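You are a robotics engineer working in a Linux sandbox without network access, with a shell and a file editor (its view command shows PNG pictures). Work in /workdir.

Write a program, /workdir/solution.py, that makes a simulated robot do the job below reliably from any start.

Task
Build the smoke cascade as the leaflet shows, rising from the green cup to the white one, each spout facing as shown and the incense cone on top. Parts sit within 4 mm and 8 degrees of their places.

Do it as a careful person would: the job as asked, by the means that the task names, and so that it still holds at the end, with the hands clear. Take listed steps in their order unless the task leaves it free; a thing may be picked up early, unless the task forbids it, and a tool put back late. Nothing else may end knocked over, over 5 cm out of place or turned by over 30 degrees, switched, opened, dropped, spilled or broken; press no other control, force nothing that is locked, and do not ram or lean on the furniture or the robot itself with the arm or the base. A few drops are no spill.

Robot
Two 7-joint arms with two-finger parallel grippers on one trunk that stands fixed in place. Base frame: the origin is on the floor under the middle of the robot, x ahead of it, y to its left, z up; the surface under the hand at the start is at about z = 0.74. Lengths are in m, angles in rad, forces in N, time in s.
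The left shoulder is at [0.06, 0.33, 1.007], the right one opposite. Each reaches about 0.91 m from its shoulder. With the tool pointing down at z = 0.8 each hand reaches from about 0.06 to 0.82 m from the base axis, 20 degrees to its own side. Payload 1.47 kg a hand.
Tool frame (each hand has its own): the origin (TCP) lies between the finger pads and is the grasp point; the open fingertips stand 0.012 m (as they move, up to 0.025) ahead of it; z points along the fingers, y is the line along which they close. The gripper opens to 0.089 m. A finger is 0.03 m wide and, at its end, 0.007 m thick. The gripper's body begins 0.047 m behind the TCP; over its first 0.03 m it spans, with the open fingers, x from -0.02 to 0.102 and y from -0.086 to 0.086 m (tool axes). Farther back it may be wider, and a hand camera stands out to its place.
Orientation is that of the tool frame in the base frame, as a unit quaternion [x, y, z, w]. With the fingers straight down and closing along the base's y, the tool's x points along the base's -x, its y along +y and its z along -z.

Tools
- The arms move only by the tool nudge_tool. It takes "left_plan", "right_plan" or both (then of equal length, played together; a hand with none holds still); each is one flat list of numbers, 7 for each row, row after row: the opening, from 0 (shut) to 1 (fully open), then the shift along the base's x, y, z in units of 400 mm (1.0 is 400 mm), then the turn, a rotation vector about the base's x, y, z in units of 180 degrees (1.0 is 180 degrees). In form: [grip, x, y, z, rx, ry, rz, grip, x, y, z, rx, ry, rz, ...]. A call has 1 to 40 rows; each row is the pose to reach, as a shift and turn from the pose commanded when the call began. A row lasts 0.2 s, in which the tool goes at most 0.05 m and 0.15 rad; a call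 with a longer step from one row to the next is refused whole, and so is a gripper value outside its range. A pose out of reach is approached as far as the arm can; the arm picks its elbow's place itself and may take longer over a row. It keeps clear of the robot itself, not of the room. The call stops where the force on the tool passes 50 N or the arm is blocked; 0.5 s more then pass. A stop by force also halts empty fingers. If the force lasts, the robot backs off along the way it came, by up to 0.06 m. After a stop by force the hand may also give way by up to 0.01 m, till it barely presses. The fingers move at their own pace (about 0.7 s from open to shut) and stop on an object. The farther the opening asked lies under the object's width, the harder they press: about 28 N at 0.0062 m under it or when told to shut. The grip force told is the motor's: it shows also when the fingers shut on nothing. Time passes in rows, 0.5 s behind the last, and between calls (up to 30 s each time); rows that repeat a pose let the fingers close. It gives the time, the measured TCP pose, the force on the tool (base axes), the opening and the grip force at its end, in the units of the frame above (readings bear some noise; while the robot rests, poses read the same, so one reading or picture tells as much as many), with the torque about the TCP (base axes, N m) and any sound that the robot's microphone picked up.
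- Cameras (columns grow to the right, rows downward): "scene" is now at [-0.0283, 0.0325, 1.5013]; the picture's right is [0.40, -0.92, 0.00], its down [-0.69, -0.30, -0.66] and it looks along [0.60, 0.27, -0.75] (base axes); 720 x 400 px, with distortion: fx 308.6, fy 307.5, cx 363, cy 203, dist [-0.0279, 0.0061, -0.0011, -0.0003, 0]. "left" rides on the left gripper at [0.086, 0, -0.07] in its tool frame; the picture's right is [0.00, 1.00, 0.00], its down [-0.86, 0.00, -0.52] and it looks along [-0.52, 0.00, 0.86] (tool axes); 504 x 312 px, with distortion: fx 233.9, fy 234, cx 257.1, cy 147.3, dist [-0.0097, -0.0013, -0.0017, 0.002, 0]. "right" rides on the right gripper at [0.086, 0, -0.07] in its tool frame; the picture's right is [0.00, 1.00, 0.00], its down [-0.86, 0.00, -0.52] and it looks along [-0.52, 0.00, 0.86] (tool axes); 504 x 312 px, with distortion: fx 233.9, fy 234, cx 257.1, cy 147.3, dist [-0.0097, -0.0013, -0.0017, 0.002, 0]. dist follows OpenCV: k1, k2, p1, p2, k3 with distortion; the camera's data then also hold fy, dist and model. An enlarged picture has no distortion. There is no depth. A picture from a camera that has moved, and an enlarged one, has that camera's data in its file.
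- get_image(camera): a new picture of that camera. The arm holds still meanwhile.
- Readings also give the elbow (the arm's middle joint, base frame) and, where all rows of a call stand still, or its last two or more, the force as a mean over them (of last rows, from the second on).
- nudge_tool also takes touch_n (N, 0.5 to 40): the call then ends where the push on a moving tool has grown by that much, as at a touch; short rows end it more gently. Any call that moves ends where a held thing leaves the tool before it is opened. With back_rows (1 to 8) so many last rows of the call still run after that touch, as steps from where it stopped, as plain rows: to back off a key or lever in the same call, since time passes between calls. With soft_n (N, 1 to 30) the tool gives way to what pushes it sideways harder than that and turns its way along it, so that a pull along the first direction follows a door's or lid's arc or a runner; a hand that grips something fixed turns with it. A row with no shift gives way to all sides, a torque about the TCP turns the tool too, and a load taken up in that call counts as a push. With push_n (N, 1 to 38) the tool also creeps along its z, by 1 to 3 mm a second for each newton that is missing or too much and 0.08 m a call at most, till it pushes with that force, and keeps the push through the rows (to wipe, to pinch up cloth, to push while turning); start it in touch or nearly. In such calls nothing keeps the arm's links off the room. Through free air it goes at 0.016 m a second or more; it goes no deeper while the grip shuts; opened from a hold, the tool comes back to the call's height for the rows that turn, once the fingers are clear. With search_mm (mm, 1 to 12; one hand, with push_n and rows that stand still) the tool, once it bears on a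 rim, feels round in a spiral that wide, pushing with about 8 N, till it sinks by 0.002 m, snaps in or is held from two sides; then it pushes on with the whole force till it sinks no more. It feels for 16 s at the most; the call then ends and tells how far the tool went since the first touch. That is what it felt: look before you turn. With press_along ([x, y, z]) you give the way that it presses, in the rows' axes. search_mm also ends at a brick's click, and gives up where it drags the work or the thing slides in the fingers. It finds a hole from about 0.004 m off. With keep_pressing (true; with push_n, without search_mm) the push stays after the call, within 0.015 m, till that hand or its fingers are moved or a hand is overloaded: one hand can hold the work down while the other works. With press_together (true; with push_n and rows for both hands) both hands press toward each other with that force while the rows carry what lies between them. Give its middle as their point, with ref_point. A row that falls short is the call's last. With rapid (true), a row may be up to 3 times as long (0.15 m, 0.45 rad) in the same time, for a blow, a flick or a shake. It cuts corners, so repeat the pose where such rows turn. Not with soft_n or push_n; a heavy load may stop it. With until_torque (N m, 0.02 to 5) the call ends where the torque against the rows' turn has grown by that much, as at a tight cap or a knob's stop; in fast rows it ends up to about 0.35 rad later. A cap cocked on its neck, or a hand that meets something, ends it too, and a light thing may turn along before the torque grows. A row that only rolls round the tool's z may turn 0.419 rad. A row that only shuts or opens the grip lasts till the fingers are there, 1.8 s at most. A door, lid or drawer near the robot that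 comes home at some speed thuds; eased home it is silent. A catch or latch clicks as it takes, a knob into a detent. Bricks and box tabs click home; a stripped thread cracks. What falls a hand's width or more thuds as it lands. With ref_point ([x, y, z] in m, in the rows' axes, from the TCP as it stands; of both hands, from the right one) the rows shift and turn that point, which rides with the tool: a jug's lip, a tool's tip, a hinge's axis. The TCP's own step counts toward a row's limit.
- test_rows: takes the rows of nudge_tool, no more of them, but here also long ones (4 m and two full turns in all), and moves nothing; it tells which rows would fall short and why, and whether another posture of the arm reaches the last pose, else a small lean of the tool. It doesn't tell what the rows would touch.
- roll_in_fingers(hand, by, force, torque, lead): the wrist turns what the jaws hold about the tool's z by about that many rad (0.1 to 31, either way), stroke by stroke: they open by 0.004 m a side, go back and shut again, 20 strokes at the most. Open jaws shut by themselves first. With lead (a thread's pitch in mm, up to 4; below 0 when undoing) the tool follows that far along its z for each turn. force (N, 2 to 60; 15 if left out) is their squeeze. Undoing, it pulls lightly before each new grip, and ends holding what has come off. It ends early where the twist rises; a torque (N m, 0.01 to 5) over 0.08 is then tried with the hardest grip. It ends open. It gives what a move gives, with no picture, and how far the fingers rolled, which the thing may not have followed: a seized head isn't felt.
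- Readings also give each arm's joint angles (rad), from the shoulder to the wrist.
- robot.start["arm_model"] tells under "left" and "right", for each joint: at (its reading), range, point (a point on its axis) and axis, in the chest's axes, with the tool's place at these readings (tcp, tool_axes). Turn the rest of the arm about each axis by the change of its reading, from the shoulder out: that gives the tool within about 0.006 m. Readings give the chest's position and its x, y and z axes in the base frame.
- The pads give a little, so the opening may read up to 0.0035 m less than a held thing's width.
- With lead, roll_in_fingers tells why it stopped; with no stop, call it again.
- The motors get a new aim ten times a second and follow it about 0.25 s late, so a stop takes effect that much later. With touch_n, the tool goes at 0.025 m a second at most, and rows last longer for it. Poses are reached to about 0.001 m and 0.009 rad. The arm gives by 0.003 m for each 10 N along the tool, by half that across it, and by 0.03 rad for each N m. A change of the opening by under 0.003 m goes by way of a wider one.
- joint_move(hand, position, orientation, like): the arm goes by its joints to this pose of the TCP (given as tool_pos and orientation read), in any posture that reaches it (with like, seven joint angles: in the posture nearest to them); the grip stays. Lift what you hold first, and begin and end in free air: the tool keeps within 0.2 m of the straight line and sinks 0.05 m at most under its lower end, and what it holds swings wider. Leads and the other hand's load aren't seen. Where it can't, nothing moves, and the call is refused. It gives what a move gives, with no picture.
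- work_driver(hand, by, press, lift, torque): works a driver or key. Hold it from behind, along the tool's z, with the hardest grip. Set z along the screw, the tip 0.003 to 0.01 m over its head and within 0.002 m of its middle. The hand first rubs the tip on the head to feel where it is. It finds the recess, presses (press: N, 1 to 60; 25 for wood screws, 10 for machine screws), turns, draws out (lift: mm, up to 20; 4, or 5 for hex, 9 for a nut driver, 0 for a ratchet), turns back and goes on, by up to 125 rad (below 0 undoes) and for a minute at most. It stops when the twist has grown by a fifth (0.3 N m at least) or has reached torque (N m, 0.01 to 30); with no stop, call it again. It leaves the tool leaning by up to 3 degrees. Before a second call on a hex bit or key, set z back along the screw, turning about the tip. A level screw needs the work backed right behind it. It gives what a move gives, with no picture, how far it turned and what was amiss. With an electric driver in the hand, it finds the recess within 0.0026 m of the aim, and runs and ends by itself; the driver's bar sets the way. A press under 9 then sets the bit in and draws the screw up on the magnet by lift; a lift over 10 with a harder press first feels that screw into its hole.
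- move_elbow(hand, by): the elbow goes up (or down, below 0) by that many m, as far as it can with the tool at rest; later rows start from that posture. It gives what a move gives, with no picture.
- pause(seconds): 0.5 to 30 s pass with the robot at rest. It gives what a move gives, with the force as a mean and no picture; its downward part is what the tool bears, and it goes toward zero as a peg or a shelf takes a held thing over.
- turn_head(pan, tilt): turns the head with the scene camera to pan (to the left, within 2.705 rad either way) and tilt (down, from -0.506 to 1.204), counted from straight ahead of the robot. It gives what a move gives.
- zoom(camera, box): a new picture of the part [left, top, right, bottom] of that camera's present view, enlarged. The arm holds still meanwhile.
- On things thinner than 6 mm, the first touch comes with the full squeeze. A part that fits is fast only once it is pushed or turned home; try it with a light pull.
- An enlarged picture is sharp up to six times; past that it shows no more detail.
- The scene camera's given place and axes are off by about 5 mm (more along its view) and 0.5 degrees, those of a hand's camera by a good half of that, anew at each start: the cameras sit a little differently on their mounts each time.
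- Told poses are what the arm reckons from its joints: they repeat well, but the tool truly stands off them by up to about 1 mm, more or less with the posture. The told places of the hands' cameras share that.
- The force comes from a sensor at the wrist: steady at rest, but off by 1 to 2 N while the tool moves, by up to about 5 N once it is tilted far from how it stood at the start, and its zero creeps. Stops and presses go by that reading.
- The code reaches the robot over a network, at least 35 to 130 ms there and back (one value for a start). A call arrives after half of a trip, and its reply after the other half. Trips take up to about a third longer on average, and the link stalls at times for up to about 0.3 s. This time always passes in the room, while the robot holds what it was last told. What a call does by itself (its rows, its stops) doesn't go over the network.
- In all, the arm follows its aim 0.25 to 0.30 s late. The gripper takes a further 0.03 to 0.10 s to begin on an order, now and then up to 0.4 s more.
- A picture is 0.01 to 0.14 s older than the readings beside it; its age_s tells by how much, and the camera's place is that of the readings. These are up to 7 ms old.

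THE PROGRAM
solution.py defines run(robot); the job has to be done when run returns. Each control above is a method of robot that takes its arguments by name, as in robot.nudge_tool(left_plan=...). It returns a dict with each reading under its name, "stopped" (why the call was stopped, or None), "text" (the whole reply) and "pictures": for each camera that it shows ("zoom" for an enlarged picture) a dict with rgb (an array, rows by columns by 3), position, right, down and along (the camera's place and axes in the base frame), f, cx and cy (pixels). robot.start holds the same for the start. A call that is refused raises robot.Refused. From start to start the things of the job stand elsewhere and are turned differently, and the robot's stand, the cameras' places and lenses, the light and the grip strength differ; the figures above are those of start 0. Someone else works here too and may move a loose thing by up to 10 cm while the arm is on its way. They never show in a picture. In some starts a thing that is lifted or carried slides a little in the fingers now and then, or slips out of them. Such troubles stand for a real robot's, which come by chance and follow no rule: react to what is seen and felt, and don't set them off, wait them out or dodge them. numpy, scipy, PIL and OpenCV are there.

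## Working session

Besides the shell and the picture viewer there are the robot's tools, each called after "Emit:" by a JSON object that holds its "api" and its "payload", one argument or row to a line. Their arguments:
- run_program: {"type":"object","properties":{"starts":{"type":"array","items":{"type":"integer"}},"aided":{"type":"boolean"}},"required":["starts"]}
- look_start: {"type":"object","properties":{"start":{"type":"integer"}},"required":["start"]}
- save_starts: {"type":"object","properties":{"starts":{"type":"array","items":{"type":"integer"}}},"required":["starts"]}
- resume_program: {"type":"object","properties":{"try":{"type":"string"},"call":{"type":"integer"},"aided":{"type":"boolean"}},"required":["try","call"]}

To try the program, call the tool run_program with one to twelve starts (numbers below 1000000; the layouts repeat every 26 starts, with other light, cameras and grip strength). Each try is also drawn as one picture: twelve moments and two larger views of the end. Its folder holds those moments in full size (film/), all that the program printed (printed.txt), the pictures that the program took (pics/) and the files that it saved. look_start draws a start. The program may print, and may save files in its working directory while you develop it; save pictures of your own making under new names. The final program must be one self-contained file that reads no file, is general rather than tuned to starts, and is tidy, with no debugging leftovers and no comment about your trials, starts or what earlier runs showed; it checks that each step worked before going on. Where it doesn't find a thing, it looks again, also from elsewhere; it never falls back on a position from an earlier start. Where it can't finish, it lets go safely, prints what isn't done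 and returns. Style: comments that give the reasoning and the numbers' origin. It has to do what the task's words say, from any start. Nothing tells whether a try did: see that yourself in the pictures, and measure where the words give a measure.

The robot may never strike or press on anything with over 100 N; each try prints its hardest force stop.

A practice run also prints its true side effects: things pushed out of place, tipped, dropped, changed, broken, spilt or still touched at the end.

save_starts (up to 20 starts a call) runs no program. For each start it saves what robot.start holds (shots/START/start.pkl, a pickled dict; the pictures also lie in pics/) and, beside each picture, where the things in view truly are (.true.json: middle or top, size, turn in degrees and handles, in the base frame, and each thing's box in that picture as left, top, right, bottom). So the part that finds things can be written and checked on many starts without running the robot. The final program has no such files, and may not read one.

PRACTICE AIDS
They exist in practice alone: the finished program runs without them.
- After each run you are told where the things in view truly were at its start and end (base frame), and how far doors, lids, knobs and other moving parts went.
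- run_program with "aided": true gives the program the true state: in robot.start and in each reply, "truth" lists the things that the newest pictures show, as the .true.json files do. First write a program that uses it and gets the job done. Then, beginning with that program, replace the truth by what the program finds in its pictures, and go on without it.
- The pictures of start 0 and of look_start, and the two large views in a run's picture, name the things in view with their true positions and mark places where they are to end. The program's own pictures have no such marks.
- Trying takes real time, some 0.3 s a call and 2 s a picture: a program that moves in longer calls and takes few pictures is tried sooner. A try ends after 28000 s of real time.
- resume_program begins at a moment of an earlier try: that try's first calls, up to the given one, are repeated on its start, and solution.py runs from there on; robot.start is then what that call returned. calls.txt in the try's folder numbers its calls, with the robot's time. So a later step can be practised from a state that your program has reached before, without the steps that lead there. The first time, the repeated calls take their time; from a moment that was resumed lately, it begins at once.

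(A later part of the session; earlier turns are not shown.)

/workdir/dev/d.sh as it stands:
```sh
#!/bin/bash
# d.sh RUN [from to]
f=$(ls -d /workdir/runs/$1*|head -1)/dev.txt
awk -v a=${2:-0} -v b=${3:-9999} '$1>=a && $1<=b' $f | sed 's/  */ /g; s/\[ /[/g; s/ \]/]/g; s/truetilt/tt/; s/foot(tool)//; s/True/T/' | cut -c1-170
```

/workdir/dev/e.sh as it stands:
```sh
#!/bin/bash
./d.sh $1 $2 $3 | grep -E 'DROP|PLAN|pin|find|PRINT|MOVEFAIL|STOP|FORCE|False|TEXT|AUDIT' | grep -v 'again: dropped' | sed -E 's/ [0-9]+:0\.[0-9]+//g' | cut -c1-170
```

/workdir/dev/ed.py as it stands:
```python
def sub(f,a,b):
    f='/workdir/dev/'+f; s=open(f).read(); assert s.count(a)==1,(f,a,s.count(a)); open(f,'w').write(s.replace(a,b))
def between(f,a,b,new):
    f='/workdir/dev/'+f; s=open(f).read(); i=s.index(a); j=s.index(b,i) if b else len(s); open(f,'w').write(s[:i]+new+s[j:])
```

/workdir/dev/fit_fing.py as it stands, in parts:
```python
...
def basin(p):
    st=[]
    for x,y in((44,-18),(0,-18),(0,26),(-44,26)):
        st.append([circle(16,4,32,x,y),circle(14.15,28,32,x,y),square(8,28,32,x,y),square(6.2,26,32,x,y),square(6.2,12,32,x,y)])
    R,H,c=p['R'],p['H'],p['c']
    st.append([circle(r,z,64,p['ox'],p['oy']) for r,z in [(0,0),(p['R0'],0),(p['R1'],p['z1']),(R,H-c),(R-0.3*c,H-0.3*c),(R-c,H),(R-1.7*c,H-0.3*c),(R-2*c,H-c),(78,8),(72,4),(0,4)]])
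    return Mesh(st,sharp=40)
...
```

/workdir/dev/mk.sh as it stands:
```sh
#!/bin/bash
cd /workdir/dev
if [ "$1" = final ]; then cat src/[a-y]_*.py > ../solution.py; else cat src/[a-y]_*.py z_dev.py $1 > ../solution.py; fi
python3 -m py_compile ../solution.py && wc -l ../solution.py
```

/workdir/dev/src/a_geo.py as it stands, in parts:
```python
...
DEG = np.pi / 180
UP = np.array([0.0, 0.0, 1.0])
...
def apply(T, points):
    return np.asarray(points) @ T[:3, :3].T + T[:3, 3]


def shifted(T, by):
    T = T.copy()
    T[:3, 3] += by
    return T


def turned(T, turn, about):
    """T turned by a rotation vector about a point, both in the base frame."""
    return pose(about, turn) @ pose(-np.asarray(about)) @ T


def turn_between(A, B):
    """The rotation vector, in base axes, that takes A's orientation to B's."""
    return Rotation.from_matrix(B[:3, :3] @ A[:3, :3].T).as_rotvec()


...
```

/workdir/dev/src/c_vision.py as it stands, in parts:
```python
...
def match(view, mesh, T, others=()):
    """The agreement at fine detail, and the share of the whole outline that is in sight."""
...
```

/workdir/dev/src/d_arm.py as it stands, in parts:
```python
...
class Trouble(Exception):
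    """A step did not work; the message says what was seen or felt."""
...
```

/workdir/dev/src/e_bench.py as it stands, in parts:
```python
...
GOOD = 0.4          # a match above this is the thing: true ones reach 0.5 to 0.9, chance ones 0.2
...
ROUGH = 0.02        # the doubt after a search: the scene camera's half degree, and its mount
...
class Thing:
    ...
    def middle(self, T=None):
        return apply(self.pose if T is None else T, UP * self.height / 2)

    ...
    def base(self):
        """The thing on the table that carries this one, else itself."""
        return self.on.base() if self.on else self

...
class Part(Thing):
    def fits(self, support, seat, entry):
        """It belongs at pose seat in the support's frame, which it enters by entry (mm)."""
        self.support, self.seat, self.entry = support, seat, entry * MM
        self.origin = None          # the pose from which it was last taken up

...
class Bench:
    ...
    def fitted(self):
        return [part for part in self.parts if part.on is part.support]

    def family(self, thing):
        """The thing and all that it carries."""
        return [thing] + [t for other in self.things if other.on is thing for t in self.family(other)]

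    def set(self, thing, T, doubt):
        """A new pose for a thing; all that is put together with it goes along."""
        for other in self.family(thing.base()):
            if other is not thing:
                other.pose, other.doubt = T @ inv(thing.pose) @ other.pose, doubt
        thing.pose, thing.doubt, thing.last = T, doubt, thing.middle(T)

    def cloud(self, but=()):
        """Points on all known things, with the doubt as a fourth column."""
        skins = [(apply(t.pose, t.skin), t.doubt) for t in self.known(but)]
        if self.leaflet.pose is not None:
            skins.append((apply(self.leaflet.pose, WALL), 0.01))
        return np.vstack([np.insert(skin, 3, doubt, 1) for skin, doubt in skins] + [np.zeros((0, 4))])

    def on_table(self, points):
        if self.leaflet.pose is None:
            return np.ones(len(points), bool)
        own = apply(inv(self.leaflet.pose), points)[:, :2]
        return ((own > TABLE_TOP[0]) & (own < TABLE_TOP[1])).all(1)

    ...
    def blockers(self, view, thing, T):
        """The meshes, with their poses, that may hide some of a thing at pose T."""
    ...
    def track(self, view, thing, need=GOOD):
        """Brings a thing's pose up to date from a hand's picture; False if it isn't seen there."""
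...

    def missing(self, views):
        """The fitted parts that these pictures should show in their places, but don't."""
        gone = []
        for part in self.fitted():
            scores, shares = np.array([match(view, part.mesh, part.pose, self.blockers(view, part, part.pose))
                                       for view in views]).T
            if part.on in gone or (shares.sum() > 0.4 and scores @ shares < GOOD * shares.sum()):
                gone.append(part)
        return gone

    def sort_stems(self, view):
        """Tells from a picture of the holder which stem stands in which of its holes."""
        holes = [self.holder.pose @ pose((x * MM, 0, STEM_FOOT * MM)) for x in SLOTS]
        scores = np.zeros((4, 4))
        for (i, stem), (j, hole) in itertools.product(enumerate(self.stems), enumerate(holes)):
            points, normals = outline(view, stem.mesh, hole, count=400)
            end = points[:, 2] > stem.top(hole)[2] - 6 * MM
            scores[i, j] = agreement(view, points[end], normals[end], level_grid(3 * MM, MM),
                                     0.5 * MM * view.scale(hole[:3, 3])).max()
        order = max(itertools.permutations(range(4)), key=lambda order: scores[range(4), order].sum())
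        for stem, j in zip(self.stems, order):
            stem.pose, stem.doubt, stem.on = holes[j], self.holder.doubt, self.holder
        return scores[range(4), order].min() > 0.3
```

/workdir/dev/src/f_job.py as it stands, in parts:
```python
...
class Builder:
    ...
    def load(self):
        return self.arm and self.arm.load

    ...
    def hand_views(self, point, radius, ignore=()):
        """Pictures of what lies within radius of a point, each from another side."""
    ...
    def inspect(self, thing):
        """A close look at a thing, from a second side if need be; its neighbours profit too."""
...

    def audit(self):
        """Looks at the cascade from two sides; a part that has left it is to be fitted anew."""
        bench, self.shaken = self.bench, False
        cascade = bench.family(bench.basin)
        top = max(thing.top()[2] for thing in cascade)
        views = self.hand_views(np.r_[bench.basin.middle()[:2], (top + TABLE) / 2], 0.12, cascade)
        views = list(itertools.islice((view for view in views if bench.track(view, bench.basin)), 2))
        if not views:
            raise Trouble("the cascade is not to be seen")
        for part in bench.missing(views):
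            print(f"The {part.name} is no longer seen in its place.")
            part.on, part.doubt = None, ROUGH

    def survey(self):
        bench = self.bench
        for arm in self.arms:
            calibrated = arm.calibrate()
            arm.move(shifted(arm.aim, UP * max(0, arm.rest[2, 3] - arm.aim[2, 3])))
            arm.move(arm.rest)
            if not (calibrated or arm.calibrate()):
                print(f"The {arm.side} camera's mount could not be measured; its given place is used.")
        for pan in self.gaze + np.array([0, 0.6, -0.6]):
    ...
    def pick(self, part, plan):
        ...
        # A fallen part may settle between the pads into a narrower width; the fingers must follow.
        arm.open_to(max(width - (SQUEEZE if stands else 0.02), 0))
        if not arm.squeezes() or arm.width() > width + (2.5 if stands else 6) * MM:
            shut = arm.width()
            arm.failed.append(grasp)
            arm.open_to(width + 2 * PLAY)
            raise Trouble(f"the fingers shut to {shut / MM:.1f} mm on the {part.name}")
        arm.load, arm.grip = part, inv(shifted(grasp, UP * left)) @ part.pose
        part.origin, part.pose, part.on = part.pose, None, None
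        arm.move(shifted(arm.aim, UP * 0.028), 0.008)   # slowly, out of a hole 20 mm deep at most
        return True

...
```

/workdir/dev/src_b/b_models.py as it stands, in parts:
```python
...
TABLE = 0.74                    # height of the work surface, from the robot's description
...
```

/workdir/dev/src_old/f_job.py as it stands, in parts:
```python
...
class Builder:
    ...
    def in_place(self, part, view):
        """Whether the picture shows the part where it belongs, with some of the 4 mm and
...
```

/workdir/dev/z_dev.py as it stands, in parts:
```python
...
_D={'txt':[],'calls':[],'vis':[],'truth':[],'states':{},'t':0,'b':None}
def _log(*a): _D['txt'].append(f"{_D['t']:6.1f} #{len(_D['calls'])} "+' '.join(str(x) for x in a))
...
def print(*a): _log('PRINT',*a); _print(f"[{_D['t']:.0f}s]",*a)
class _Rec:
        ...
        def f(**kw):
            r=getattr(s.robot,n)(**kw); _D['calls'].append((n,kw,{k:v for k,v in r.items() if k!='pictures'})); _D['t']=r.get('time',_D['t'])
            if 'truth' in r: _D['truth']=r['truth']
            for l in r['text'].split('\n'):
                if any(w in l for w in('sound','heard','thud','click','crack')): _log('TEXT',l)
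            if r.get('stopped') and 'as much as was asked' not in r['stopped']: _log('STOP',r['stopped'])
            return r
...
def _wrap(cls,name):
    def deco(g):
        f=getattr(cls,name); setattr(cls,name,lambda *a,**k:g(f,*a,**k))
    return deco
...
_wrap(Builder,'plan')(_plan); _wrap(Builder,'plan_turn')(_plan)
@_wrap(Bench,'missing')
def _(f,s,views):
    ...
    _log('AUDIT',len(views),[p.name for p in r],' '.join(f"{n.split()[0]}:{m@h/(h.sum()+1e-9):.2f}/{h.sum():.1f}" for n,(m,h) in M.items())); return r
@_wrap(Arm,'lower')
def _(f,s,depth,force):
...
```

```bash
cd /workdir/dev; cat > q.py <<'E'
from ed import *
sub('src/f_job.py',"part.origin, part.pose, part.on = part.pose, None, None","part.origin, part.pose, part.on = part.pose if stands else None, None, None")
sub('src/e_bench.py',"# the pose from which it was last taken up","# where it last stood before it was taken up")
between('src/e_bench.py',"    def missing(self","    def sort_stems",'''    def in_place(self, views, part):
        """False if these pictures should show a part where it is thought to be, but don't."""
        scores, shares = np.array([match(view, part.mesh, part.pose, self.blockers(view, part, part.pose))
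                                   for view in views]).T
        return shares.sum() < 0.4 or scores @ shares > GOOD * shares.sum()

''')
between('src/f_job.py',"    def audit(self","    def survey",'''    def audit(self):
        """Looks at the cascade from two sides, and closely at a part that doesn't show there;
        one that has left it is to be fitted anew. Dark stems in the dark basin show badly from
        afar, but a stem is either vouched for by its cup or looked at when that is fitted."""
        bench, self.shaken = self.bench, False
        cascade = bench.family(bench.basin)
        top = max(thing.top()[2] for thing in cascade)
        views = self.hand_views(np.r_[bench.basin.middle()[:2], (top + TABLE) / 2], 0.12, cascade)
        views = list(itertools.islice((view for view in views if bench.track(view, bench.basin)), 2))
        if not views:
            raise Trouble("the cascade is not to be seen")
        for part in bench.fitted():
            if part.base() is not bench.basin or not (
                    part in bench.stems or bench.in_place(views, part) or self.inspect(part)):
                print(f"The {part.name} is no longer seen in its place.")
                part.on, part.doubt = None, ROUGH

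''')
between('z_dev.py',"@_wrap(Bench,'missing')","@_wrap(Arm,'lower')",'''@_wrap(Bench,'in_place')
def _(f,s,views,p):
    r=f(s,views,p); m,h=np.array([match(v,p.mesh,p.pose,s.blockers(v,p,p.pose)) for v in views]).T
    _log('AUDIT',len(views),p.name,r,f"{m@h/(h.sum()+1e-9):.2f}/{h.sum():.1f}"); return r
''')
E
python3 q.py; grep -n "go home" /workdir/runs/027_start62/dev.txt /workdir/runs/027_start68/dev.txt| cut -c1-150; grep -h MOVEFAIL /workdir/runs/027_start6*/dev.txt | cut -c1-250
```

```text
/workdir/runs/027_start62/dev.txt:114: 433.9 #284 PRINT Trying again: the short stem does not go home.
/workdir/runs/027_start62/dev.txt:303:1189.6 #736 PRINT Trying again: the longest stem does not go home.
/workdir/runs/027_start68/dev.txt:196: 876.7 #542 PRINT Trying again: the long stem does not go home.
/workdir/runs/027_start68/dev.txt:310:1357.1 #884 PRINT Trying again: the longest stem does not go home.
/workdir/runs/027_start68/dev.txt:344:1517.7 #1014 PRINT Trying again: the longest stem does not go home.
/workdir/runs/027_start68/dev.txt:378:1657.4 #1128 PRINT Trying again: the longest stem does not go home.
/workdir/runs/027_start68/dev.txt:414:1824.6 #1269 PRINT Trying again: the longest stem does not go home.
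/workdir/runs/027_start68/dev.txt:452:2002.2 #1421 PRINT Trying again: the longest stem does not go home.
/workdir/runs/027_start68/dev.txt:486:2135.7 #1530 PRINT Trying again: the longest stem does not go home.
/workdir/runs/027_start68/dev.txt:520:2276.9 #1646 PRINT Stopped: the longest stem does not go home.
 278.1 #167 MOVEFAIL [ 354.9  296.   877.  -152.9  -32.1  -68.1] [ 354.8  295.9  809.4 -153.   -32.   -68.3] [0.887, 0.785, 0.466, 1.648, -1.635, 0.819, 1.997] (np.float64(0.1499600931544876), np.float64(1.0642142304853675))
 689.9 #410 MOVEFAIL [ 442.3  110.3  804.9   71.5 -140.8   15.2] [ 442.   110.1  783.8   71.  -140.8   15.6] [-0.194, 0.363, 0.565, 2.26, 0.333, 0.717, -2.122] (np.float64(0.18872354850615203), np.float64(1.8506617932503606))
 951.4 #599 MOVEFAIL [519.  469.4 870.8 158.5  83.6  -2.7] [521.1 470.6 877.6 158.2  83.4  -2.1] [-0.044, 0.171, -0.272, 2.11, 0.089, 0.89, 0.6] (np.float64(0.22323241583959563), np.float64(-0.6705064442813131))
 954.6 #601 MOVEFAIL [521.1 470.6 957.6 158.2  83.4  -2.1] [519.2 468.9 950.4 158.3  83.4  -2.9] [-0.037, 0.072, -0.274, 2.005, 0.049, 1.096, 0.635] (np.float64(0.19232563535668523), np.float64(-0.6719971541186174))
```

```bash
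cd /workdir/dev; ./d.sh 027_start62 270 300 | cut -c1-150; echo; ./d.sh 027_start62 330 440 | grep -E 'pin|ease|grip' | cut -c1-150; echo;  ./d.sh 027_start68 1180 1360 | grep -E 'pin|ease|grip|PLAN' | cut -c1-150; echo; ./d.sh 027_start68 935 960
```

```text
 271.8 #163 lower 25.0 left -0.1 F[-1.2, 0.0, -1.1] side[-0.1 0.4]
 278.1 #167 MOVEFAIL [354.9 296. 877. -152.9 -32.1 -68.1] [354.8 295.9 809.4 -153. -32. -68.3] [0.887, 0.785, 0.466, 1.648, -1.635, 0.819, 1.997] (np.
 278.1 #167 PRINT Trying again: the right arm: it fell short.
 278.1 #167 STATE
 290.5 #172 lower 30.0 left 10.1 F[-0.9, -0.1, 0.1] touch side[1.6 -0.7]
 296.1 #177 v45 find short stem T 1.5s lean90 err [-0.6 0.4 0.4] 0.9 tt 90

 339.5 #198 v48 pin short stem T 2.0s lean0 up6.0 err [-0.1 0.9 6.] 0.4 tt 0 93:0.17 0:0.80 0:0.81 0:0.81 0:0.80 18:0.29 16:0.24 77:0.10 11:0.46
 363.8 #212 v53 grip short stem w12.2 m0.51 [0.3 -0.1 1.6] [-0. 0.3 0.1] err [2.6 0.5 4.7] 0.3 tt 0
 371.3 #219 ease left 22.3 side[-0.4 0.7] 22/3 22/3 22/3 22/3 22/5
 372.3 #220 ease left -1.2 side[-0.2 -0.1] 1
 373.4 #222 v55 grip short stem w12.2 m0.60 [1.1 -0.4 0.3] [0.1 1. 0.3] err [3. 0.2 3.9] 0.0 tt 1
 380.9 #229 ease left 21.6 side[-0.3 0.4] 22/5 22/6 22/5 22/5 22/6
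 381.9 #230 ease left -0.4 side[-0.1 -0.3] 0
 382.9 #232 v57 grip short stem w12.2 m0.59 [1.2 0. 0.1] [-0. 1. -0.2] err [3.6 0.3 3.3] -0.0 tt 2
 391.5 #240 ease left 20.9 side[0.7 0.5] 21/3 21/3 21/4 21/3 21/3 21/4
 392.5 #241 ease left -0.5 side[-0.2 -0.5] 0
 393.5 #243 v59 grip short stem w12.2 m0.70 [-4.6 0. -2.5] [-0.1 -3.8 0.2] err [2.6 0. 6.2] 0.4 tt 4
 395.0 #245 v61 grip short stem w12.2 m0.68 [0. 0. 0.] [-0.1 0. 0.2] err [2.3 1.1 6.6] -0.7 tt 0
 402.5 #252 ease left 24.0 side[0. 1.2] 24 24 24 24/2 24
 402.5 #252 ease left -1.0 side[0. 0.] 
 403.6 #254 v63 grip short stem w12.2 m0.71 [-0.6 -0.4 -0.3] [0.3 -0.5 -0.2] err [2.1 0.6 6.4] -0.6 tt 2
 418.2 #268 ease left 6.4 side[-0.4 1.1] 20 18 15 13 11 8 7 6/4 6/4 6/4 7/4 6/5
 425.3 #275 ease left -0.1 side[0.7 -0.4] -14 -12 -9 -7 -4 -2 0
 426.4 #277 v65 grip short stem w12.2 m0.65 [-0.1 0.2 0.] [-0.1 -0.1 0.1] err [1.7 0.7 6.7] -0.3 tt 0
 433.9 #284 ease left 24.7 side[0.5 1.1] 25 25 25 25/2 25
 433.9 #284 ease left -1.7 side[0. 0.] 

1194.8 #746 v172 pin longest stem T 4.1s lean0 up6.0 err [0.2 -0.5 6.] -0.2 tt 0 107:0.15 0:0.85 0:0.85 0:0.85 0:0.85 29:0.14 18:0.30 31:0.15 100:0.15
1214.6 #752 PLAN longest stem left c0.4 w12 tilt0 post[128.1 -2.2] 0.0s
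1229.6 #762 v177 grip longest stem w12.0 m0.76 [-1.9 0.5 1.7] [-0.1 -0.9 0.] err [-1. 0.7 4.7] 0.4 tt 0
1249.2 #780 ease left 4.4 side[0.4 -0.8] 22/3 21/3 20/3 18 15 13 11 9 7 6/2 4/3 4/4 4/4 4/4 4/3 4/3
1255.4 #786 ease left -0.1 side[0.4 0.1] -15 -12 -9 -6 -3 0
1256.5 #788 v179 grip longest stem w12.0 m0.73 [1.9 0.6 -0.1] [-0.2 0.9 -0.] err [-1.2 0.3 4.4] -0.1 tt 2
1272.0 #802 ease left 4.7 side[0.2 -0.2] 20/3 17 14 11 9 7 5/2 5/4 5/4 5/5 5/4 5/4
1281.3 #811 ease left -1.4 side[0.2 0.1] -16 -13 -12 -10 -8 -6 -3 -1 1
1282.4 #813 v181 grip longest stem w12.0 m0.73 [2.7 0.2 -0.1] [-0.1 1.3 -0.3] err [-1. 1. 4.4] 0.7 tt 3
1300.0 #829 ease left 4.2 side[1.8 -0.7] 20/3 20/5 20/4 20/5 17 13 11 8 5 4/5 4/5 4/5 4/5 4/4
1310.3 #839 ease left -1.6 side[-0.4 -0.1] -16 -14 -12 -10 -8 -6 -4 -2 -0 2
1311.4 #841 v183 grip longest stem w12.0 m0.78 [-0.7 -0.3 -0.1] [0.1 -0.3 -0.4] err [-1.4 1. 4.] 0.3 tt 1
1319.7 #848 ease left 22.3 side[-0.6 -0.5] 22/4 22/4 22/4 22/4 22/4
1320.7 #849 ease left -1.3 side[0. 0.1] 1/2
1321.8 #851 v185 grip longest stem w12.0 m0.77 [0.6 -0.6 0.1] [0.3 0.3 -0.6] err [-1.2 1.3 4.6] 0.8 tt 2
1338.3 #866 ease left 4.3 side[0.2 -0.9] 20 17 15 13 11 9 6 4/2 4/5 4/5 4/4 4/4 4/6
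1346.6 #874 ease left -0.2 side[-0.2 0.1] -17 -15 -13 -11 -8 -5 -2 0
1347.7 #876 v187 grip longest stem w12.0 m0.76 [0. 0.7 -0.2] [-0.2 0. 0.2] err [-1.2 1.1 4.4] 0.6 tt 2
1356.0 #883 ease left 22.4 side[-0.4 -0.7] 22/3 22/3 22/3 22/3 22/3
1357.1 #884 ease left -1.2 side[-0. 0.1] 1/3

 937.1 #585 ease left 23.6 side[-0.4 0.6] 24 24 24 24 24
 937.1 #585 ease left -0.6 side[0. 0.] 
 938.1 #587 v136 grip long stem w12.0 m0.54 [1.9 0.1 0.2] [-0.1 1.2 -0.] err [3.9 4.1 5.4] -1.0 tt 177
 938.1 #587 v137 track basin T m0.67 sh0.51 d[-0.3 -0.1] -0.0 err [-0.9 -1.8 1.] -0.6 tt 0
 946.0 #594 ease left 23.0 side[-0.3 0.4] 23 23/3 23/3 23/2 23/2
 947.1 #595 ease left -2.0 side[0.1 0.] 2/3
 948.1 #597 v138 grip long stem w12.0 m0.65 [-2.3 0. -11.8] [-0.1 -1.1 -0.] err [3.7 4.1 17.2] -0.5 tt 176
 948.1 #597 v139 track basin T m0.74 sh0.52 d[0.3 0.2] -0.4 err [-0.6 -1.6 1.] -1.0 tt 0
 951.4 #599 MOVEFAIL [519. 469.4 870.8 158.5 83.6 -2.7] [521.1 470.6 877.6 158.2 83.4 -2.1] [-0.044, 0.171, -0.272, 2.11, 0.089, 0.89, 0.6] (np.float64(0.2232324158395956
 951.4 #599 PRINT Trying again: the left arm: it fell short.
 951.4 #599 STATE
 954.6 #601 MOVEFAIL [521.1 470.6 957.6 158.2 83.4 -2.1] [519.2 468.9 950.4 158.3 83.4 -2.9] [-0.037, 0.072, -0.274, 2.005, 0.049, 1.096, 0.635] (np.float64(0.19232563535
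 954.6 #601 PRINT Trying again: the left arm: it fell short.
 954.6 #601 STATE
```

```bash
cd /workdir/dev; cat > x7.py <<'E'
# beliefs are shifted, which is as if the thing had been moved the other way
import random
def _shove(b,t,lo=0.03):
    if 'rnd' not in _D: _D['rnd']=random.Random(int(sum(b.robot.start['left_joint angles'])*1e4))
    r=_D['rnd']; B=b.bench; fam=B.family(t); cl=cKDTree(B.cloud(fam)[:,:2])
    for _ in range(200):
        a=r.uniform(0,6.28); d=r.uniform(lo,0.1); v=np.array([np.cos(a),np.sin(a),0])*d
        T=shifted(turned(t.pose,UP*r.uniform(-0.3,0.3),t.middle()),v)
        if cl.query(apply(T,t.skin)[:,:2])[0].min()>0.02 and B.on_table(T[None,:3,3])[0]:
            _log('DROP shove',t.name,v*1000,turn_between(t.pose,T)[2]/DEG); B.set(t,T,t.doubt); return
_seen=set()
@_wrap(Builder,'fetch')
def _(f,s,p):
    if p.name not in _seen and p.name in('shortest stem','long stem','collar','incense cone'): _shove(s,p.base())
    _seen.add(p.name); return f(s,p)
@_wrap(Builder,'insert')
def _(f,s,arm):
    n=arm.load.name
    if 'i'+n not in _seen and n in('shortest stem','green cup','white cup'): _shove(s,s.bench.basin)
    _seen.add('i'+n); return f(s,arm)
E
./mk.sh x7.py
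```

```text
1911 ../solution.py
```

Emit:
{"api": "run_program", "payload": {
  "starts": [27,30,36],
  "aided": true
}}

```text
start 27: the program ran to its end; ended at 841 s after 565 calls; force stops 0; side effects: none; picture: runs/028_start27/film.png
truly, at the start (base frame, m): black basin middle [0.533, 0.076, 0.753], turned 177.0 degrees; shortest stem middle [0.689, 0.221, 0.773], turned -84.0 degrees; green spouted cup middle [0.474, -0.322, 0.756], turned -121.0 degrees; short stem middle [0.68, 0.312, 0.785], turned -84.0 degrees; yellow spouted cup middle [0.691, 0.082, 0.756], turned -146.0 degrees; long stem middle [0.693, 0.175, 0.797], turned -84.0 degrees; blue spouted cup middle [0.478, -0.15, 0.756], turned -138.0 degrees; longest stem middle [0.684, 0.267, 0.809], turned -84.0 degrees; white spouted cup middle [0.77, 0.301, 0.756], turned -88.0 degrees; brass cone collar middle [0.589, -0.097, 0.753], turned 38.0 degrees; incense cone middle [0.704, -0.149, 0.758], turned -106.0 degrees; raw paste bar middle [0.452, 0.845, 0.746], turned -90.0 degrees; raw paste bar middle [0.405, 0.845, 0.746], turned -90.0 degrees; raw paste bar middle [0.499, 0.845, 0.746], turned -90.0 degrees; raw paste bar middle [0.546, 0.845, 0.746], turned -90.0 degrees; wooden punch middle [0.595, 0.845, 0.756], turned -90.0 degrees
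truly, at the end (base frame, m): black basin middle [0.533, 0.076, 0.753], turned 177.0 degrees; shortest stem middle [0.49, 0.097, 0.773], turned -91.0 degrees; green spouted cup middle [0.491, 0.103, 0.803], turned 87.0 degrees; short stem middle [0.534, 0.094, 0.785], turned 177.0 degrees; yellow spouted cup middle [0.528, 0.095, 0.827], turned 177.0 degrees; long stem middle [0.531, 0.05, 0.797], turned -94.0 degrees; blue spouted cup middle [0.532, 0.056, 0.851], turned 86.0 degrees; longest stem middle [0.575, 0.048, 0.809], turned -3.0 degrees; white spouted cup middle [0.569, 0.048, 0.875], turned 177.0 degrees; brass cone collar middle [0.576, 0.048, 0.89], turned 53.0 degrees; incense cone middle [0.576, 0.048, 0.916], turned -88.0 degrees
[841s] The smoke cascade is built.

start 30: the program ran to its end; ended at 1382 s after 753 calls; force stops 0; side effects: none; picture: runs/028_start30/film.png
truly, at the start (base frame, m): black basin middle [0.654, 0.03, 0.753], turned -89.0 degrees; shortest stem middle [0.677, 0.256, 0.773], turned -103.0 degrees; green spouted cup middle [0.601, -0.247, 0.756], turned -119.0 degrees; short stem middle [0.698, 0.345, 0.785], turned -103.0 degrees; yellow spouted cup middle [0.468, 0.01, 0.756], turned -93.0 degrees; long stem middle [0.667, 0.211, 0.797], turned -103.0 degrees; blue spouted cup middle [0.57, -0.141, 0.756], turned 161.0 degrees; longest stem middle [0.688, 0.301, 0.809], turned -103.0 degrees; white spouted cup middle [0.581, 0.291, 0.756], turned -24.0 degrees; brass cone collar middle [0.642, -0.364, 0.753], turned -153.0 degrees; incense cone middle [0.713, -0.121, 0.758], turned -159.0 degrees; raw paste bar middle [0.452, 0.845, 0.746], turned -90.0 degrees; raw paste bar middle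 [0.405, 0.845, 0.746], turned -90.0 degrees; raw paste bar middle [0.499, 0.845, 0.746], turned -90.0 degrees; raw paste bar middle [0.546, 0.845, 0.746], turned -90.0 degrees; wooden punch middle [0.595, 0.845, 0.756], turned -90.0 degrees
truly, at the end (base frame, m): black basin middle [0.654, 0.03, 0.753], turned -89.0 degrees; shortest stem middle [0.637, -0.015, 0.773], turned 91.0 degrees; green spouted cup middle [0.631, -0.015, 0.803], turned -179.0 degrees; short stem middle [0.636, 0.029, 0.785], turned -89.0 degrees; yellow spouted cup middle [0.637, 0.023, 0.827], turned -89.0 degrees; long stem middle [0.667, 0.211, 0.797], turned -103.0 degrees; blue spouted cup middle [0.477, 0.006, 0.755], turned -166.0 degrees; longest stem middle [0.68, 0.03, 0.809], turned -179.0 degrees; white spouted cup middle [0.581, 0.291, 0.756], turned -24.0 degrees; brass cone collar middle [0.642, -0.364, 0.753], turned -153.0 degrees; incense cone middle [0.713, -0.121, 0.758], turned -159.0 degrees
[294s] Trying again: the long stem can't be put in place as it is held.
[301s] Trying again: the long stem can't be put in place as it is held.
[488s] Trying again: the long stem is not seen in its place.
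[606s] Trying again: the left arm: it fell short.
[609s] Trying again: the left arm: it fell short.
[664s] Trying again: the right arm: it fell short.
[667s] Trying again: the right arm: it fell short.
[882s] Trying again: the blue cup is not to be seen between the fingers.
[894s] Trying again: the left arm: it fell short.
[898s] Trying again: the left arm: it fell short.
[981s] Trying again: the blue cup is not to be seen between the fingers.
[1078s] Trying again: the blue cup is not to be seen between the fingers.
[1175s] Trying again: the blue cup is not to be seen between the fingers.
[1269s] Trying again: the blue cup is not to be seen between the fingers.
[1366s] Stopped: the blue cup is not to be seen between the fingers.
[1382s] Not fitted: blue cup, longest stem, white cup, collar, incense cone.

start 36: the program ran to its end; ended at 637 s after 437 calls; force stops 0; side effects: none; picture: runs/028_start36/film.png
truly, at the start (base frame, m): black basin middle [0.497, -0.009, 0.753], turned -179.0 degrees; shortest stem middle [0.471, 0.181, 0.773], turned -79.0 degrees; green spouted cup middle [0.343, -0.058, 0.756], turned 72.0 degrees; short stem middle [0.453, 0.271, 0.785], turned -79.0 degrees; yellow spouted cup middle [0.369, 0.219, 0.756], turned 109.0 degrees; long stem middle [0.48, 0.136, 0.797], turned -79.0 degrees; blue spouted cup middle [0.435, -0.27, 0.756], turned -36.0 degrees; longest stem middle [0.462, 0.226, 0.809], turned -79.0 degrees; white spouted cup middle [0.693, 0.349, 0.756], turned 98.0 degrees; brass cone collar middle [0.296, -0.298, 0.753], turned -179.0 degrees; incense cone middle [0.328, -0.178, 0.758], turned 10.0 degrees; leaflet middle [0.708, -0.002, 0.873], turned -92.0 degrees; stem holder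 middle [0.467, 0.204, 0.752], turned -79.0 degrees
truly, at the end (base frame, m): black basin middle [0.497, -0.009, 0.753], turned -179.0 degrees; shortest stem middle [0.453, 0.008, 0.773], turned -89.0 degrees; green spouted cup middle [0.453, 0.014, 0.803], turned 90.0 degrees; short stem middle [0.497, 0.009, 0.785], turned 1.0 degrees; yellow spouted cup middle [0.491, 0.009, 0.827], turned -179.0 degrees; long stem middle [0.498, -0.035, 0.797], turned -89.0 degrees; blue spouted cup middle [0.498, -0.028, 0.851], turned 91.0 degrees; longest stem middle [0.542, -0.034, 0.809], turned -89.0 degrees; white spouted cup middle [0.536, -0.035, 0.875], turned -179.0 degrees; brass cone collar middle [0.542, -0.034, 0.89], turned -156.0 degrees; incense cone middle [0.542, -0.035, 0.916], turned 26.0 degrees
[637s] The smoke cascade is built.
```

```bash
cd /workdir/dev; ./d.sh 028_start30 235 500 | cut -c1-150 | head -70; ./e.sh 028_start27 | grep -v ' find .* T ' | cut -c1-130 | head -50
```

```text
 241.0 #161 ease left 0.1 side[1.3 -0.] 20 18 16 15/3 15/4 12 10 8 6 4 2 0 0/3
 242.0 #163 v49 grip short stem w12.0 m0.64 [-0.8 0.2 -0.1] [-0.2 -0.6 0.1] err [0.7 -1.4 0.] -0.6 tt 1
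 245.5 #166 v50 track basin T m0.77 sh0.33 d[-0.4 -0.2] 0.1 err [-0.1 -1.2 1.] 0.8 tt 0
 245.5 #166 v51 track short stem T m0.74 sh0.79 d[0.5 -0.3] -0.6 err [0.4 -1.1 -0.] -0.9 tt 0
 245.5 #166 PLAN yellow cup left c0.1 w52 tilt0 post[208.1 -1.8] 0.0s
 249.7 #169 v52 track yellow cup T m0.80 sh0.97 d[-1. 0.2] 0.0 err [-0.1 -0.2 0.2] -0.2 tt 0
 253.5 #171 lower 25.0 left 0.3 F[-0.4, 0.3, 0.6] side[0.1 1.1]
 261.1 #177 v53 grip yellow cup w52.0 m0.65 [0.8 0.1 -0.] [-0. 1.7 0.4] err [0.4 -0.3 -1.2] 0.0 tt 0
 261.1 #177 v54 track short stem T m0.53 sh0.69 d[0.8 0.1] -1.4 err [0.6 -0.6 -0.] -1.6 tt 0
 270.6 #185 ease left -1.4 side[0.5 0.] 9 6 3 0 -1/2 -1/5
 271.6 #187 v55 grip yellow cup w52.0 m0.59 [-0. 0. -0.] [-0. -0. -0.2] err [-0.3 -0.6 -0.6] -0.1 tt 2
 274.8 #190 v56 track basin T m0.69 sh0.24 d[-0.6 -0.5] 0.4 err [0.1 -2. 1.] -0.2 tt 0
 274.8 #190 v57 track yellow cup T m0.76 sh0.99 d[0.4 0.3] 0.1 err [-0.4 -0.4 0.2] -0.1 tt 0
 274.8 #190 DROP shove stem holder [28.3 71.6 0.] -0.7222555511150546
 274.8 #190 PLAN long stem left c1.6 w12 tilt-8 post[85.8 -1.4] 0.1s
 279.6 #193 v58 track long stem T m0.59 sh0.66 d[-11.9 8.2] 2.5 err [15.4 79.1 0.] 1.7 tt 0
 279.6 #193 PLAN long stem left c1.5 w12 tilt-8 post[97. -1.5] 0.1s
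 281.1 #195 v59 track long stem T m0.65 sh0.83 d[1.8 -4.7] -1.1 err [17.2 74.4 0.] 0.6 tt 0
 284.9 #197 lower 25.0 left 0.0 F[-0.4, 0.3, 0.4] side[-0.1 0.5]
 294.5 #203 v60 grip long stem w12.0 m0.48 [20.3 0.1 -7.8] [-0.2 12. 0.8] 
 294.5 #203 v61 track basin T m0.81 sh0.44 d[-0.1 1.1] -0.2 err [0. -0.8 1.] -0.4 tt 0
 294.5 #203 PRINT Trying again: the long stem can't be put in place as it is held.
 294.5 #203 STATE
 300.8 #206 PRINT Trying again: the long stem can't be put in place as it is held.
 300.8 #206 STATE
 309.7 #211 lower 30.0 left 20.2 F[-0.6, 0.0, 0.6] touch side[-0.1 -0.]
 315.2 #216 v62 track long stem False m0.37 sh1.00 d[29.1 -14.7] -38.9 
 319.5 #218 v63 track long stem False m0.25 sh1.00 d[-19.8 -23.2] 0.1 
 320.8 #220 v64 find long stem T 2.6s lean90 
 330.0 #224 v65 pin long stem False 2.0s lean30 up-5.3 77:0.15 73:0.12 67:0.13 30:0.14 38:0.14 30:0.15 41:0.14 29:0.12 48:0.13
 334.4 #226 v67 find long stem T 2.6s lean78 
 342.9 #230 v68 pin long stem False 4.7s lean87 up3.1 77:0.25 86:0.45 91:0.49 61:0.27 87:0.55 91:0.53 59:0.27 62:0.29 89:0.53
 349.6 #232 v70 find long stem T 4.3s lean84 
 359.6 #236 v71 pin long stem False 4.7s lean90 up3.8 90:0.51 60:0.29 66:0.27 90:0.49 90:0.49 96:0.44 90:0.49 63:0.25 90:0.49
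 370.2 #243 v76 find long stem T 15.8s lean1 err [19.7 6.4 -7.9] 5.2 tt 0
 396.4 #248 v77 pin long stem False 2.0s lean2 up9.6 err [-0.3 1.3 1.8] -0.2 tt 0 16:0.15 85:0.49 96:0.48 81:0.42 97:0.47 2:0.52 2:0.52 82:0.42 2:0.52
 401.5 #250 v79 find long stem T 1.9s lean97 
 409.8 #254 v80 pin long stem T 3.9s lean90 up0.0 97:0.53 90:0.57 90:0.55 63:0.27 81:0.40 65:0.28 90:0.49 79:0.50 90:0.56
 409.8 #254 PLAN long stem left c6.1 w12 tilt-48 post[147.2 -0.3] -> [480. 0.] tilt42 lean0 0.5s
 420.8 #258 lower 25.0 left 0.7 F[-0.8, 0.5, 0.5] side[0.8 0.3]
 433.9 #264 lower 30.0 left 10.3 F[-0.6, 0.1, 1.2] touch side[0.2 0.4]
 440.3 #269 v82 track long stem T m0.64 sh1.00 d[-2.9 -0.9] -1.1 
 443.7 #271 v83 track basin T m0.78 sh0.82 d[0.4 -1.3] 0.5 err [0.4 -2.2 1.] 0.1 tt 0
 452.2 #273 v84 track basin T m0.87 sh0.73 d[1.2 1.5] -0.1 err [1.6 -0.7 1.] -0.0 tt 0
 452.2 #273 AUDIT 2 green cup T 0.70/1.5
 452.2 #273 AUDIT 2 yellow cup T 0.69/2.0
 452.2 #273 PLAN long stem left c1.7 w12 tilt-8 post[170.7 2.] 0.1s
 455.1 #275 v85 track long stem T m0.59 sh1.00 d[4.2 2.] 2.6 
 458.9 #277 lower 25.0 left -0.2 F[-0.1, -0.3, 0.7] side[-1. -0.2]
 469.9 #283 v86 grip long stem w12.0 m0.46 [0.1 0.2 -0.2] [-0. 0.1 -0.2] 
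 469.9 #283 v87 track basin T m0.76 sh0.49 d[-1.4 -0.2] -0.4 err [0.2 -0.8 1.] -0.4 tt 0
 484.3 #296 ease left 0.6 side[-4.5 0.2] 20 17 15 13 11 9 7 4 2 1 1/3
 485.3 #298 v88 grip long stem w12.0 m0.38 [3. -0.3 0.5] [0.1 1.9 -0.1] 
 488.5 #301 v89 track basin T m0.77 sh0.47 d[-0.1 0.] -0.0 err [0.1 -0.8 1.] -0.4 tt 0
 488.5 #301 v90 track long stem T m0.75 sh0.81 d[-17.3 0.8] -0.2 
 488.5 #301 PRINT Trying again: the long stem is not seen in its place.
 488.5 #301 STATE
 491.9 #304 v91 track basin T m0.86 sh0.63 d[0.3 -0.3] -0.1 err [0.4 -1.1 1.] -0.5 tt 0
 496.2 #306 v92 track basin T m0.64 sh0.59 d[-0.1 -1.4] 0.3 err [0.4 -2.5 1.] -0.2 tt 0
 496.2 #306 v93 pin long stem False 5.6s lean0 up33.4 1:0.43 0:0.54 100:0.27 84:0.32 60:0.27 35:0.37 98:0.37 97:0.34 83:0.36
 28.3 #26 v5 find white cup False 3.8s 
 53.2 #33 DROP shove stem holder [-19. 36.2 0.] -15.416156648061339
 53.2 #33 PLAN shortest stem left c0.2 w12 tilt0 post[114.8 1.6] 0.0s
 60.1 #37 v10 track shortest stem False m0.15 sh0.66 d[12.2 -12.2] 7.5 err [-12.8 25.4 0.] -8.3 tt 0
 63.7 #40 v11 track stem holder False m0.13 sh0.81 d[-3.9 -27.2] -8.5 err [-23.1 10.1 0.] -24.3 tt 0
 68.6 #42 v12 track stem holder False m0.16 sh0.86 d[14.8 -21.7] 8.9 err [-4.4 15.5 0.] -6.9 tt 0
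 76.6 #48 PLAN shortest stem left c0.2 w12 tilt0 post[86.5 1.3] 0.0s
 90.0 #56 DROP shove basin [20. 30.2 0.] 12.727965057813892
 164.9 #125 v30 track green cup False m0.48 sh1.00 d[2.8 -13.7] 40.3 err [13.2 2.8 0.1] 93.8 tt 0
 169.5 #127 PLAN green cup right c0.8 w55 tilt0 post[140.9 1.7] 0.0s
 191.9 #136 DROP shove basin [-83.5 -42.8 0.] 1.792723092105594
 201.7 #140 v34 track shortest stem False m0.14 sh0.63 d[-1.3 -0.8] 0.6 err [-86.2 -46. -0.] 0.8 tt 0
 205.5 #143 v35 track basin False m0.01 sh0.77 d[-6.8 -24.5] -0.2 err [-90.6 -66.5 1.] 3.0 tt 0
 210.5 #145 v36 track basin False m-0.06 sh0.87 d[4.2 8.1] 5.4 err [-79.6 -33.9 1.] 8.7 tt 0
 239.7 #169 PLAN short stem left c1.3 w12 tilt0 post[100.4 1.4] 0.0s
 251.5 #173 v45 track short stem False m0.70 sh0.30 d[1.9 10.7] -4.0 err [0.9 11.9 0.] -4.3 tt 0
 257.8 #178 PLAN short stem left c0.8 w12 tilt0 post[100.4 1.4] 0.0s
 259.7 #180 PLAN short stem left c0.8 w12 tilt0 post[98.9 1.5] 0.0s
 261.3 #182 v49 track short stem False m0.00 sh0.37 d[-3.6 4.6] 4.0 err [-2.4 16. 0.] -0.4 tt 0
 268.0 #187 PLAN short stem left c0.8 w12 tilt0 post[100.6 1.4] 0.0s
 270.7 #189 v52 track short stem False m0.68 sh0.32 d[-3.9 8.2] 4.4 err [-5.1 10.2 0.] 3.7 tt 0
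 276.2 #194 PLAN short stem left c0.8 w12 tilt0 post[100.3 1.4] 0.0s
 278.1 #196 v55 track short stem False m0.61 sh0.30 d[0.3 9.7] -1.5 err [-0.5 11.5 0.] -2.2 tt 0
 284.0 #201 PLAN short stem left c0.8 w12 tilt0 post[100.5 1.4] 0.0s
 285.9 #203 v58 track short stem False m0.67 sh0.33 d[2.9 9.] -4.4 err [2. 10.9 0.] -5.2 tt 0
 291.6 #208 PLAN short stem left c0.8 w12 tilt0 post[100.5 1.4] 0.0s
 293.4 #210 v61 track short stem False m0.68 sh0.36 d[3.2 9.5] -4.6 err [2.3 11.3 0.] -5.2 tt 0
 299.2 #215 PLAN short stem left c0.8 w12 tilt0 post[100.3 1.4] 0.0s
 301.1 #217 v64 track short stem False m0.65 sh0.30 d[2.7 10.7] -4.5 err [1.9 12.4 0.] -5.2 tt 0
 307.0 #222 PLAN short stem left c0.8 w12 tilt0 post[100.4 1.4] 0.0s
 308.9 #224 v67 track short stem False m0.71 sh0.32 d[2. 10.1] -3.7 err [1.1 11.6 0.] -4.4 tt 0
 314.8 #229 PLAN short stem left c0.8 w12 tilt0 post[100.5 1.4] 0.0s
 316.8 #231 v70 track short stem False m0.60 sh0.29 d[0.9 9.5] -2.0 err [-0.1 11.3 0.] -2.7 tt 0
 322.5 #236 PLAN short stem left c0.8 w12 tilt0 post[100.6 1.4] 0.0s
 324.3 #238 v73 track short stem False m0.69 sh0.30 d[2.8 9.7] -4.4 err [1.7 11.7 0.] -5.1 tt 0
 330.1 #243 PLAN short stem left c0.8 w12 tilt0 post[100.4 1.4] 0.0s
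 331.9 #245 PLAN short stem left c0.8 w12 tilt0 post[98.2 1.5] 0.0s
 333.5 #247 v77 track short stem False m-0.05 sh0.39 d[-4.3 4.5] 4.9 err [-2.3 16.1 0.] -0.5 tt 0
 339.6 #252 PLAN short stem left c0.8 w12 tilt0 post[100.6 1.4] 0.0s
 341.6 #254 v80 track short stem False m0.70 sh0.32 d[2.8 9.7] -4.4 err [1.8 11.7 0.] -5.2 tt 0
 347.5 #259 PLAN short stem left c0.8 w12 tilt0 post[100.3 1.4] 0.0s
 349.4 #261 PLAN short stem left c0.8 w12 tilt0 post[98.2 1.5] 0.0s
 350.9 #263 v84 track short stem False m0.11 sh0.46 d[-4.6 4.1] 5.1 err [-2.6 16. 0.] -0.4 tt 0
 354.5 #266 v85 track stem holder False m0.15 sh0.87 d[1.1 11.2] 1.3 err [-3.3 22.1 0.] -4.2 tt 0
 361.7 #270 PLAN short stem left c0.8 w12 tilt0 post[102.3 -1.7] 0.0s
 399.7 #299 PLAN yellow cup left c0.4 w52 tilt0 post[45. -1.4] 0.0s
 430.8 #324 DROP shove stem holder [-30.3 43.5 0.] -0.6025238151232145
 430.8 #324 PLAN long stem left c0.9 w12 tilt0 post[99.1 -0.3] 0.0s
 435.2 #327 v101 track long stem False m0.13 sh0.73 d[22.7 -29.4] 0.7 err [-7.9 13.4 0.] -0.1 tt 0
 438.2 #330 v102 track stem holder False m0.25 sh0.92 d[26.3 -27.2] -3.0 err [-4.6 15.4 0.] -3.8 tt 0
```

```bash
cd /workdir/dev; cat show2.py; ./d.sh 028_start27 236 275 | cut -c1-150; python3 show2.py 028_start27:45,46,47,48,49
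```

```text
# python3 show2.py RUN:i RUN:j ...
from show import *
B=Bench(); C={}; ims=[]; lab=[]
for a in sys.argv[1:]:
    r,i=a.split(':'); V=C.setdefault(r,None) or load(r)['vis']; C[r]=V
    for i in map(int,i.split(',')):
        im=overlay(V[i],B,1); ims.append(cv2.resize(im,(504,312),interpolation=cv2.INTER_AREA)); lab.append(f"{r[-2:]}:{i} {V[i]['kind']} {V[i]['name']}")
sheet(ims,3,'/workdir/dev/v.png',labels=lab)
 236.5 #166 v42 grip green cup w55.6 m0.72 [0. -0. -0.] [-0. 0. 0.] err [-0.7 -0.9 -0.2] -0.2 tt 1
 239.7 #169 v43 track basin T m0.70 sh0.28 d[-0.2 0.5] 0.0 err [-0.8 0.6 1.] -0.3 tt 0
 239.7 #169 v44 track green cup T m0.81 sh1.00 d[0.6 -0.3] 0.3 err [-0.9 -0.6 0.2] -0.1 tt 0
 239.7 #169 PLAN short stem left c1.3 w12 tilt0 post[100.4 1.4] 0.0s
 251.5 #173 v45 track short stem False m0.70 sh0.30 d[1.9 10.7] -4.0 err [0.9 11.9 0.] -4.3 tt 0
 255.0 #176 v46 track stem holder T m0.87 sh0.87 d[-0. 0.9] -0.0 err [-1.1 1.5 0.] -0.3 tt 0
 257.8 #178 v47 track short stem T m0.61 sh0.67 d[0. -0.1] -0.3 err [-0.9 2. 0.] -0.6 tt 0
 257.8 #178 PLAN short stem left c0.8 w12 tilt0 post[100.4 1.4] 0.0s
 259.7 #180 v48 track short stem T m0.68 sh0.34 d[2.1 9.4] -3.8 err [1.2 11.4 0.] -4.4 tt 0
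 259.7 #180 PLAN short stem left c0.8 w12 tilt0 post[98.9 1.5] 0.0s
 261.3 #182 v49 track short stem False m0.00 sh0.37 d[-3.6 4.6] 4.0 err [-2.4 16. 0.] -0.4 tt 0
 265.6 #185 v50 track stem holder T m0.84 sh0.88 d[3.1 -9.5] 4.1 err [-0.9 0.9 0.] -0.3 tt 0
 268.0 #187 v51 track short stem T m0.63 sh0.67 d[-0.4 0.4] -0.4 err [-1.1 2. 0.] -0.8 tt 0
 268.0 #187 PLAN short stem left c0.8 w12 tilt0 post[100.6 1.4] 0.0s
 270.7 #189 v52 track short stem False m0.68 sh0.32 d[-3.9 8.2] 4.4 err [-5.1 10.2 0.] 3.7 tt 0
 274.1 #192 v53 track stem holder T m0.87 sh0.88 d[1.2 -0.3] 0.5 err [-0.6 1.1 0.] -0.3 tt 0
```

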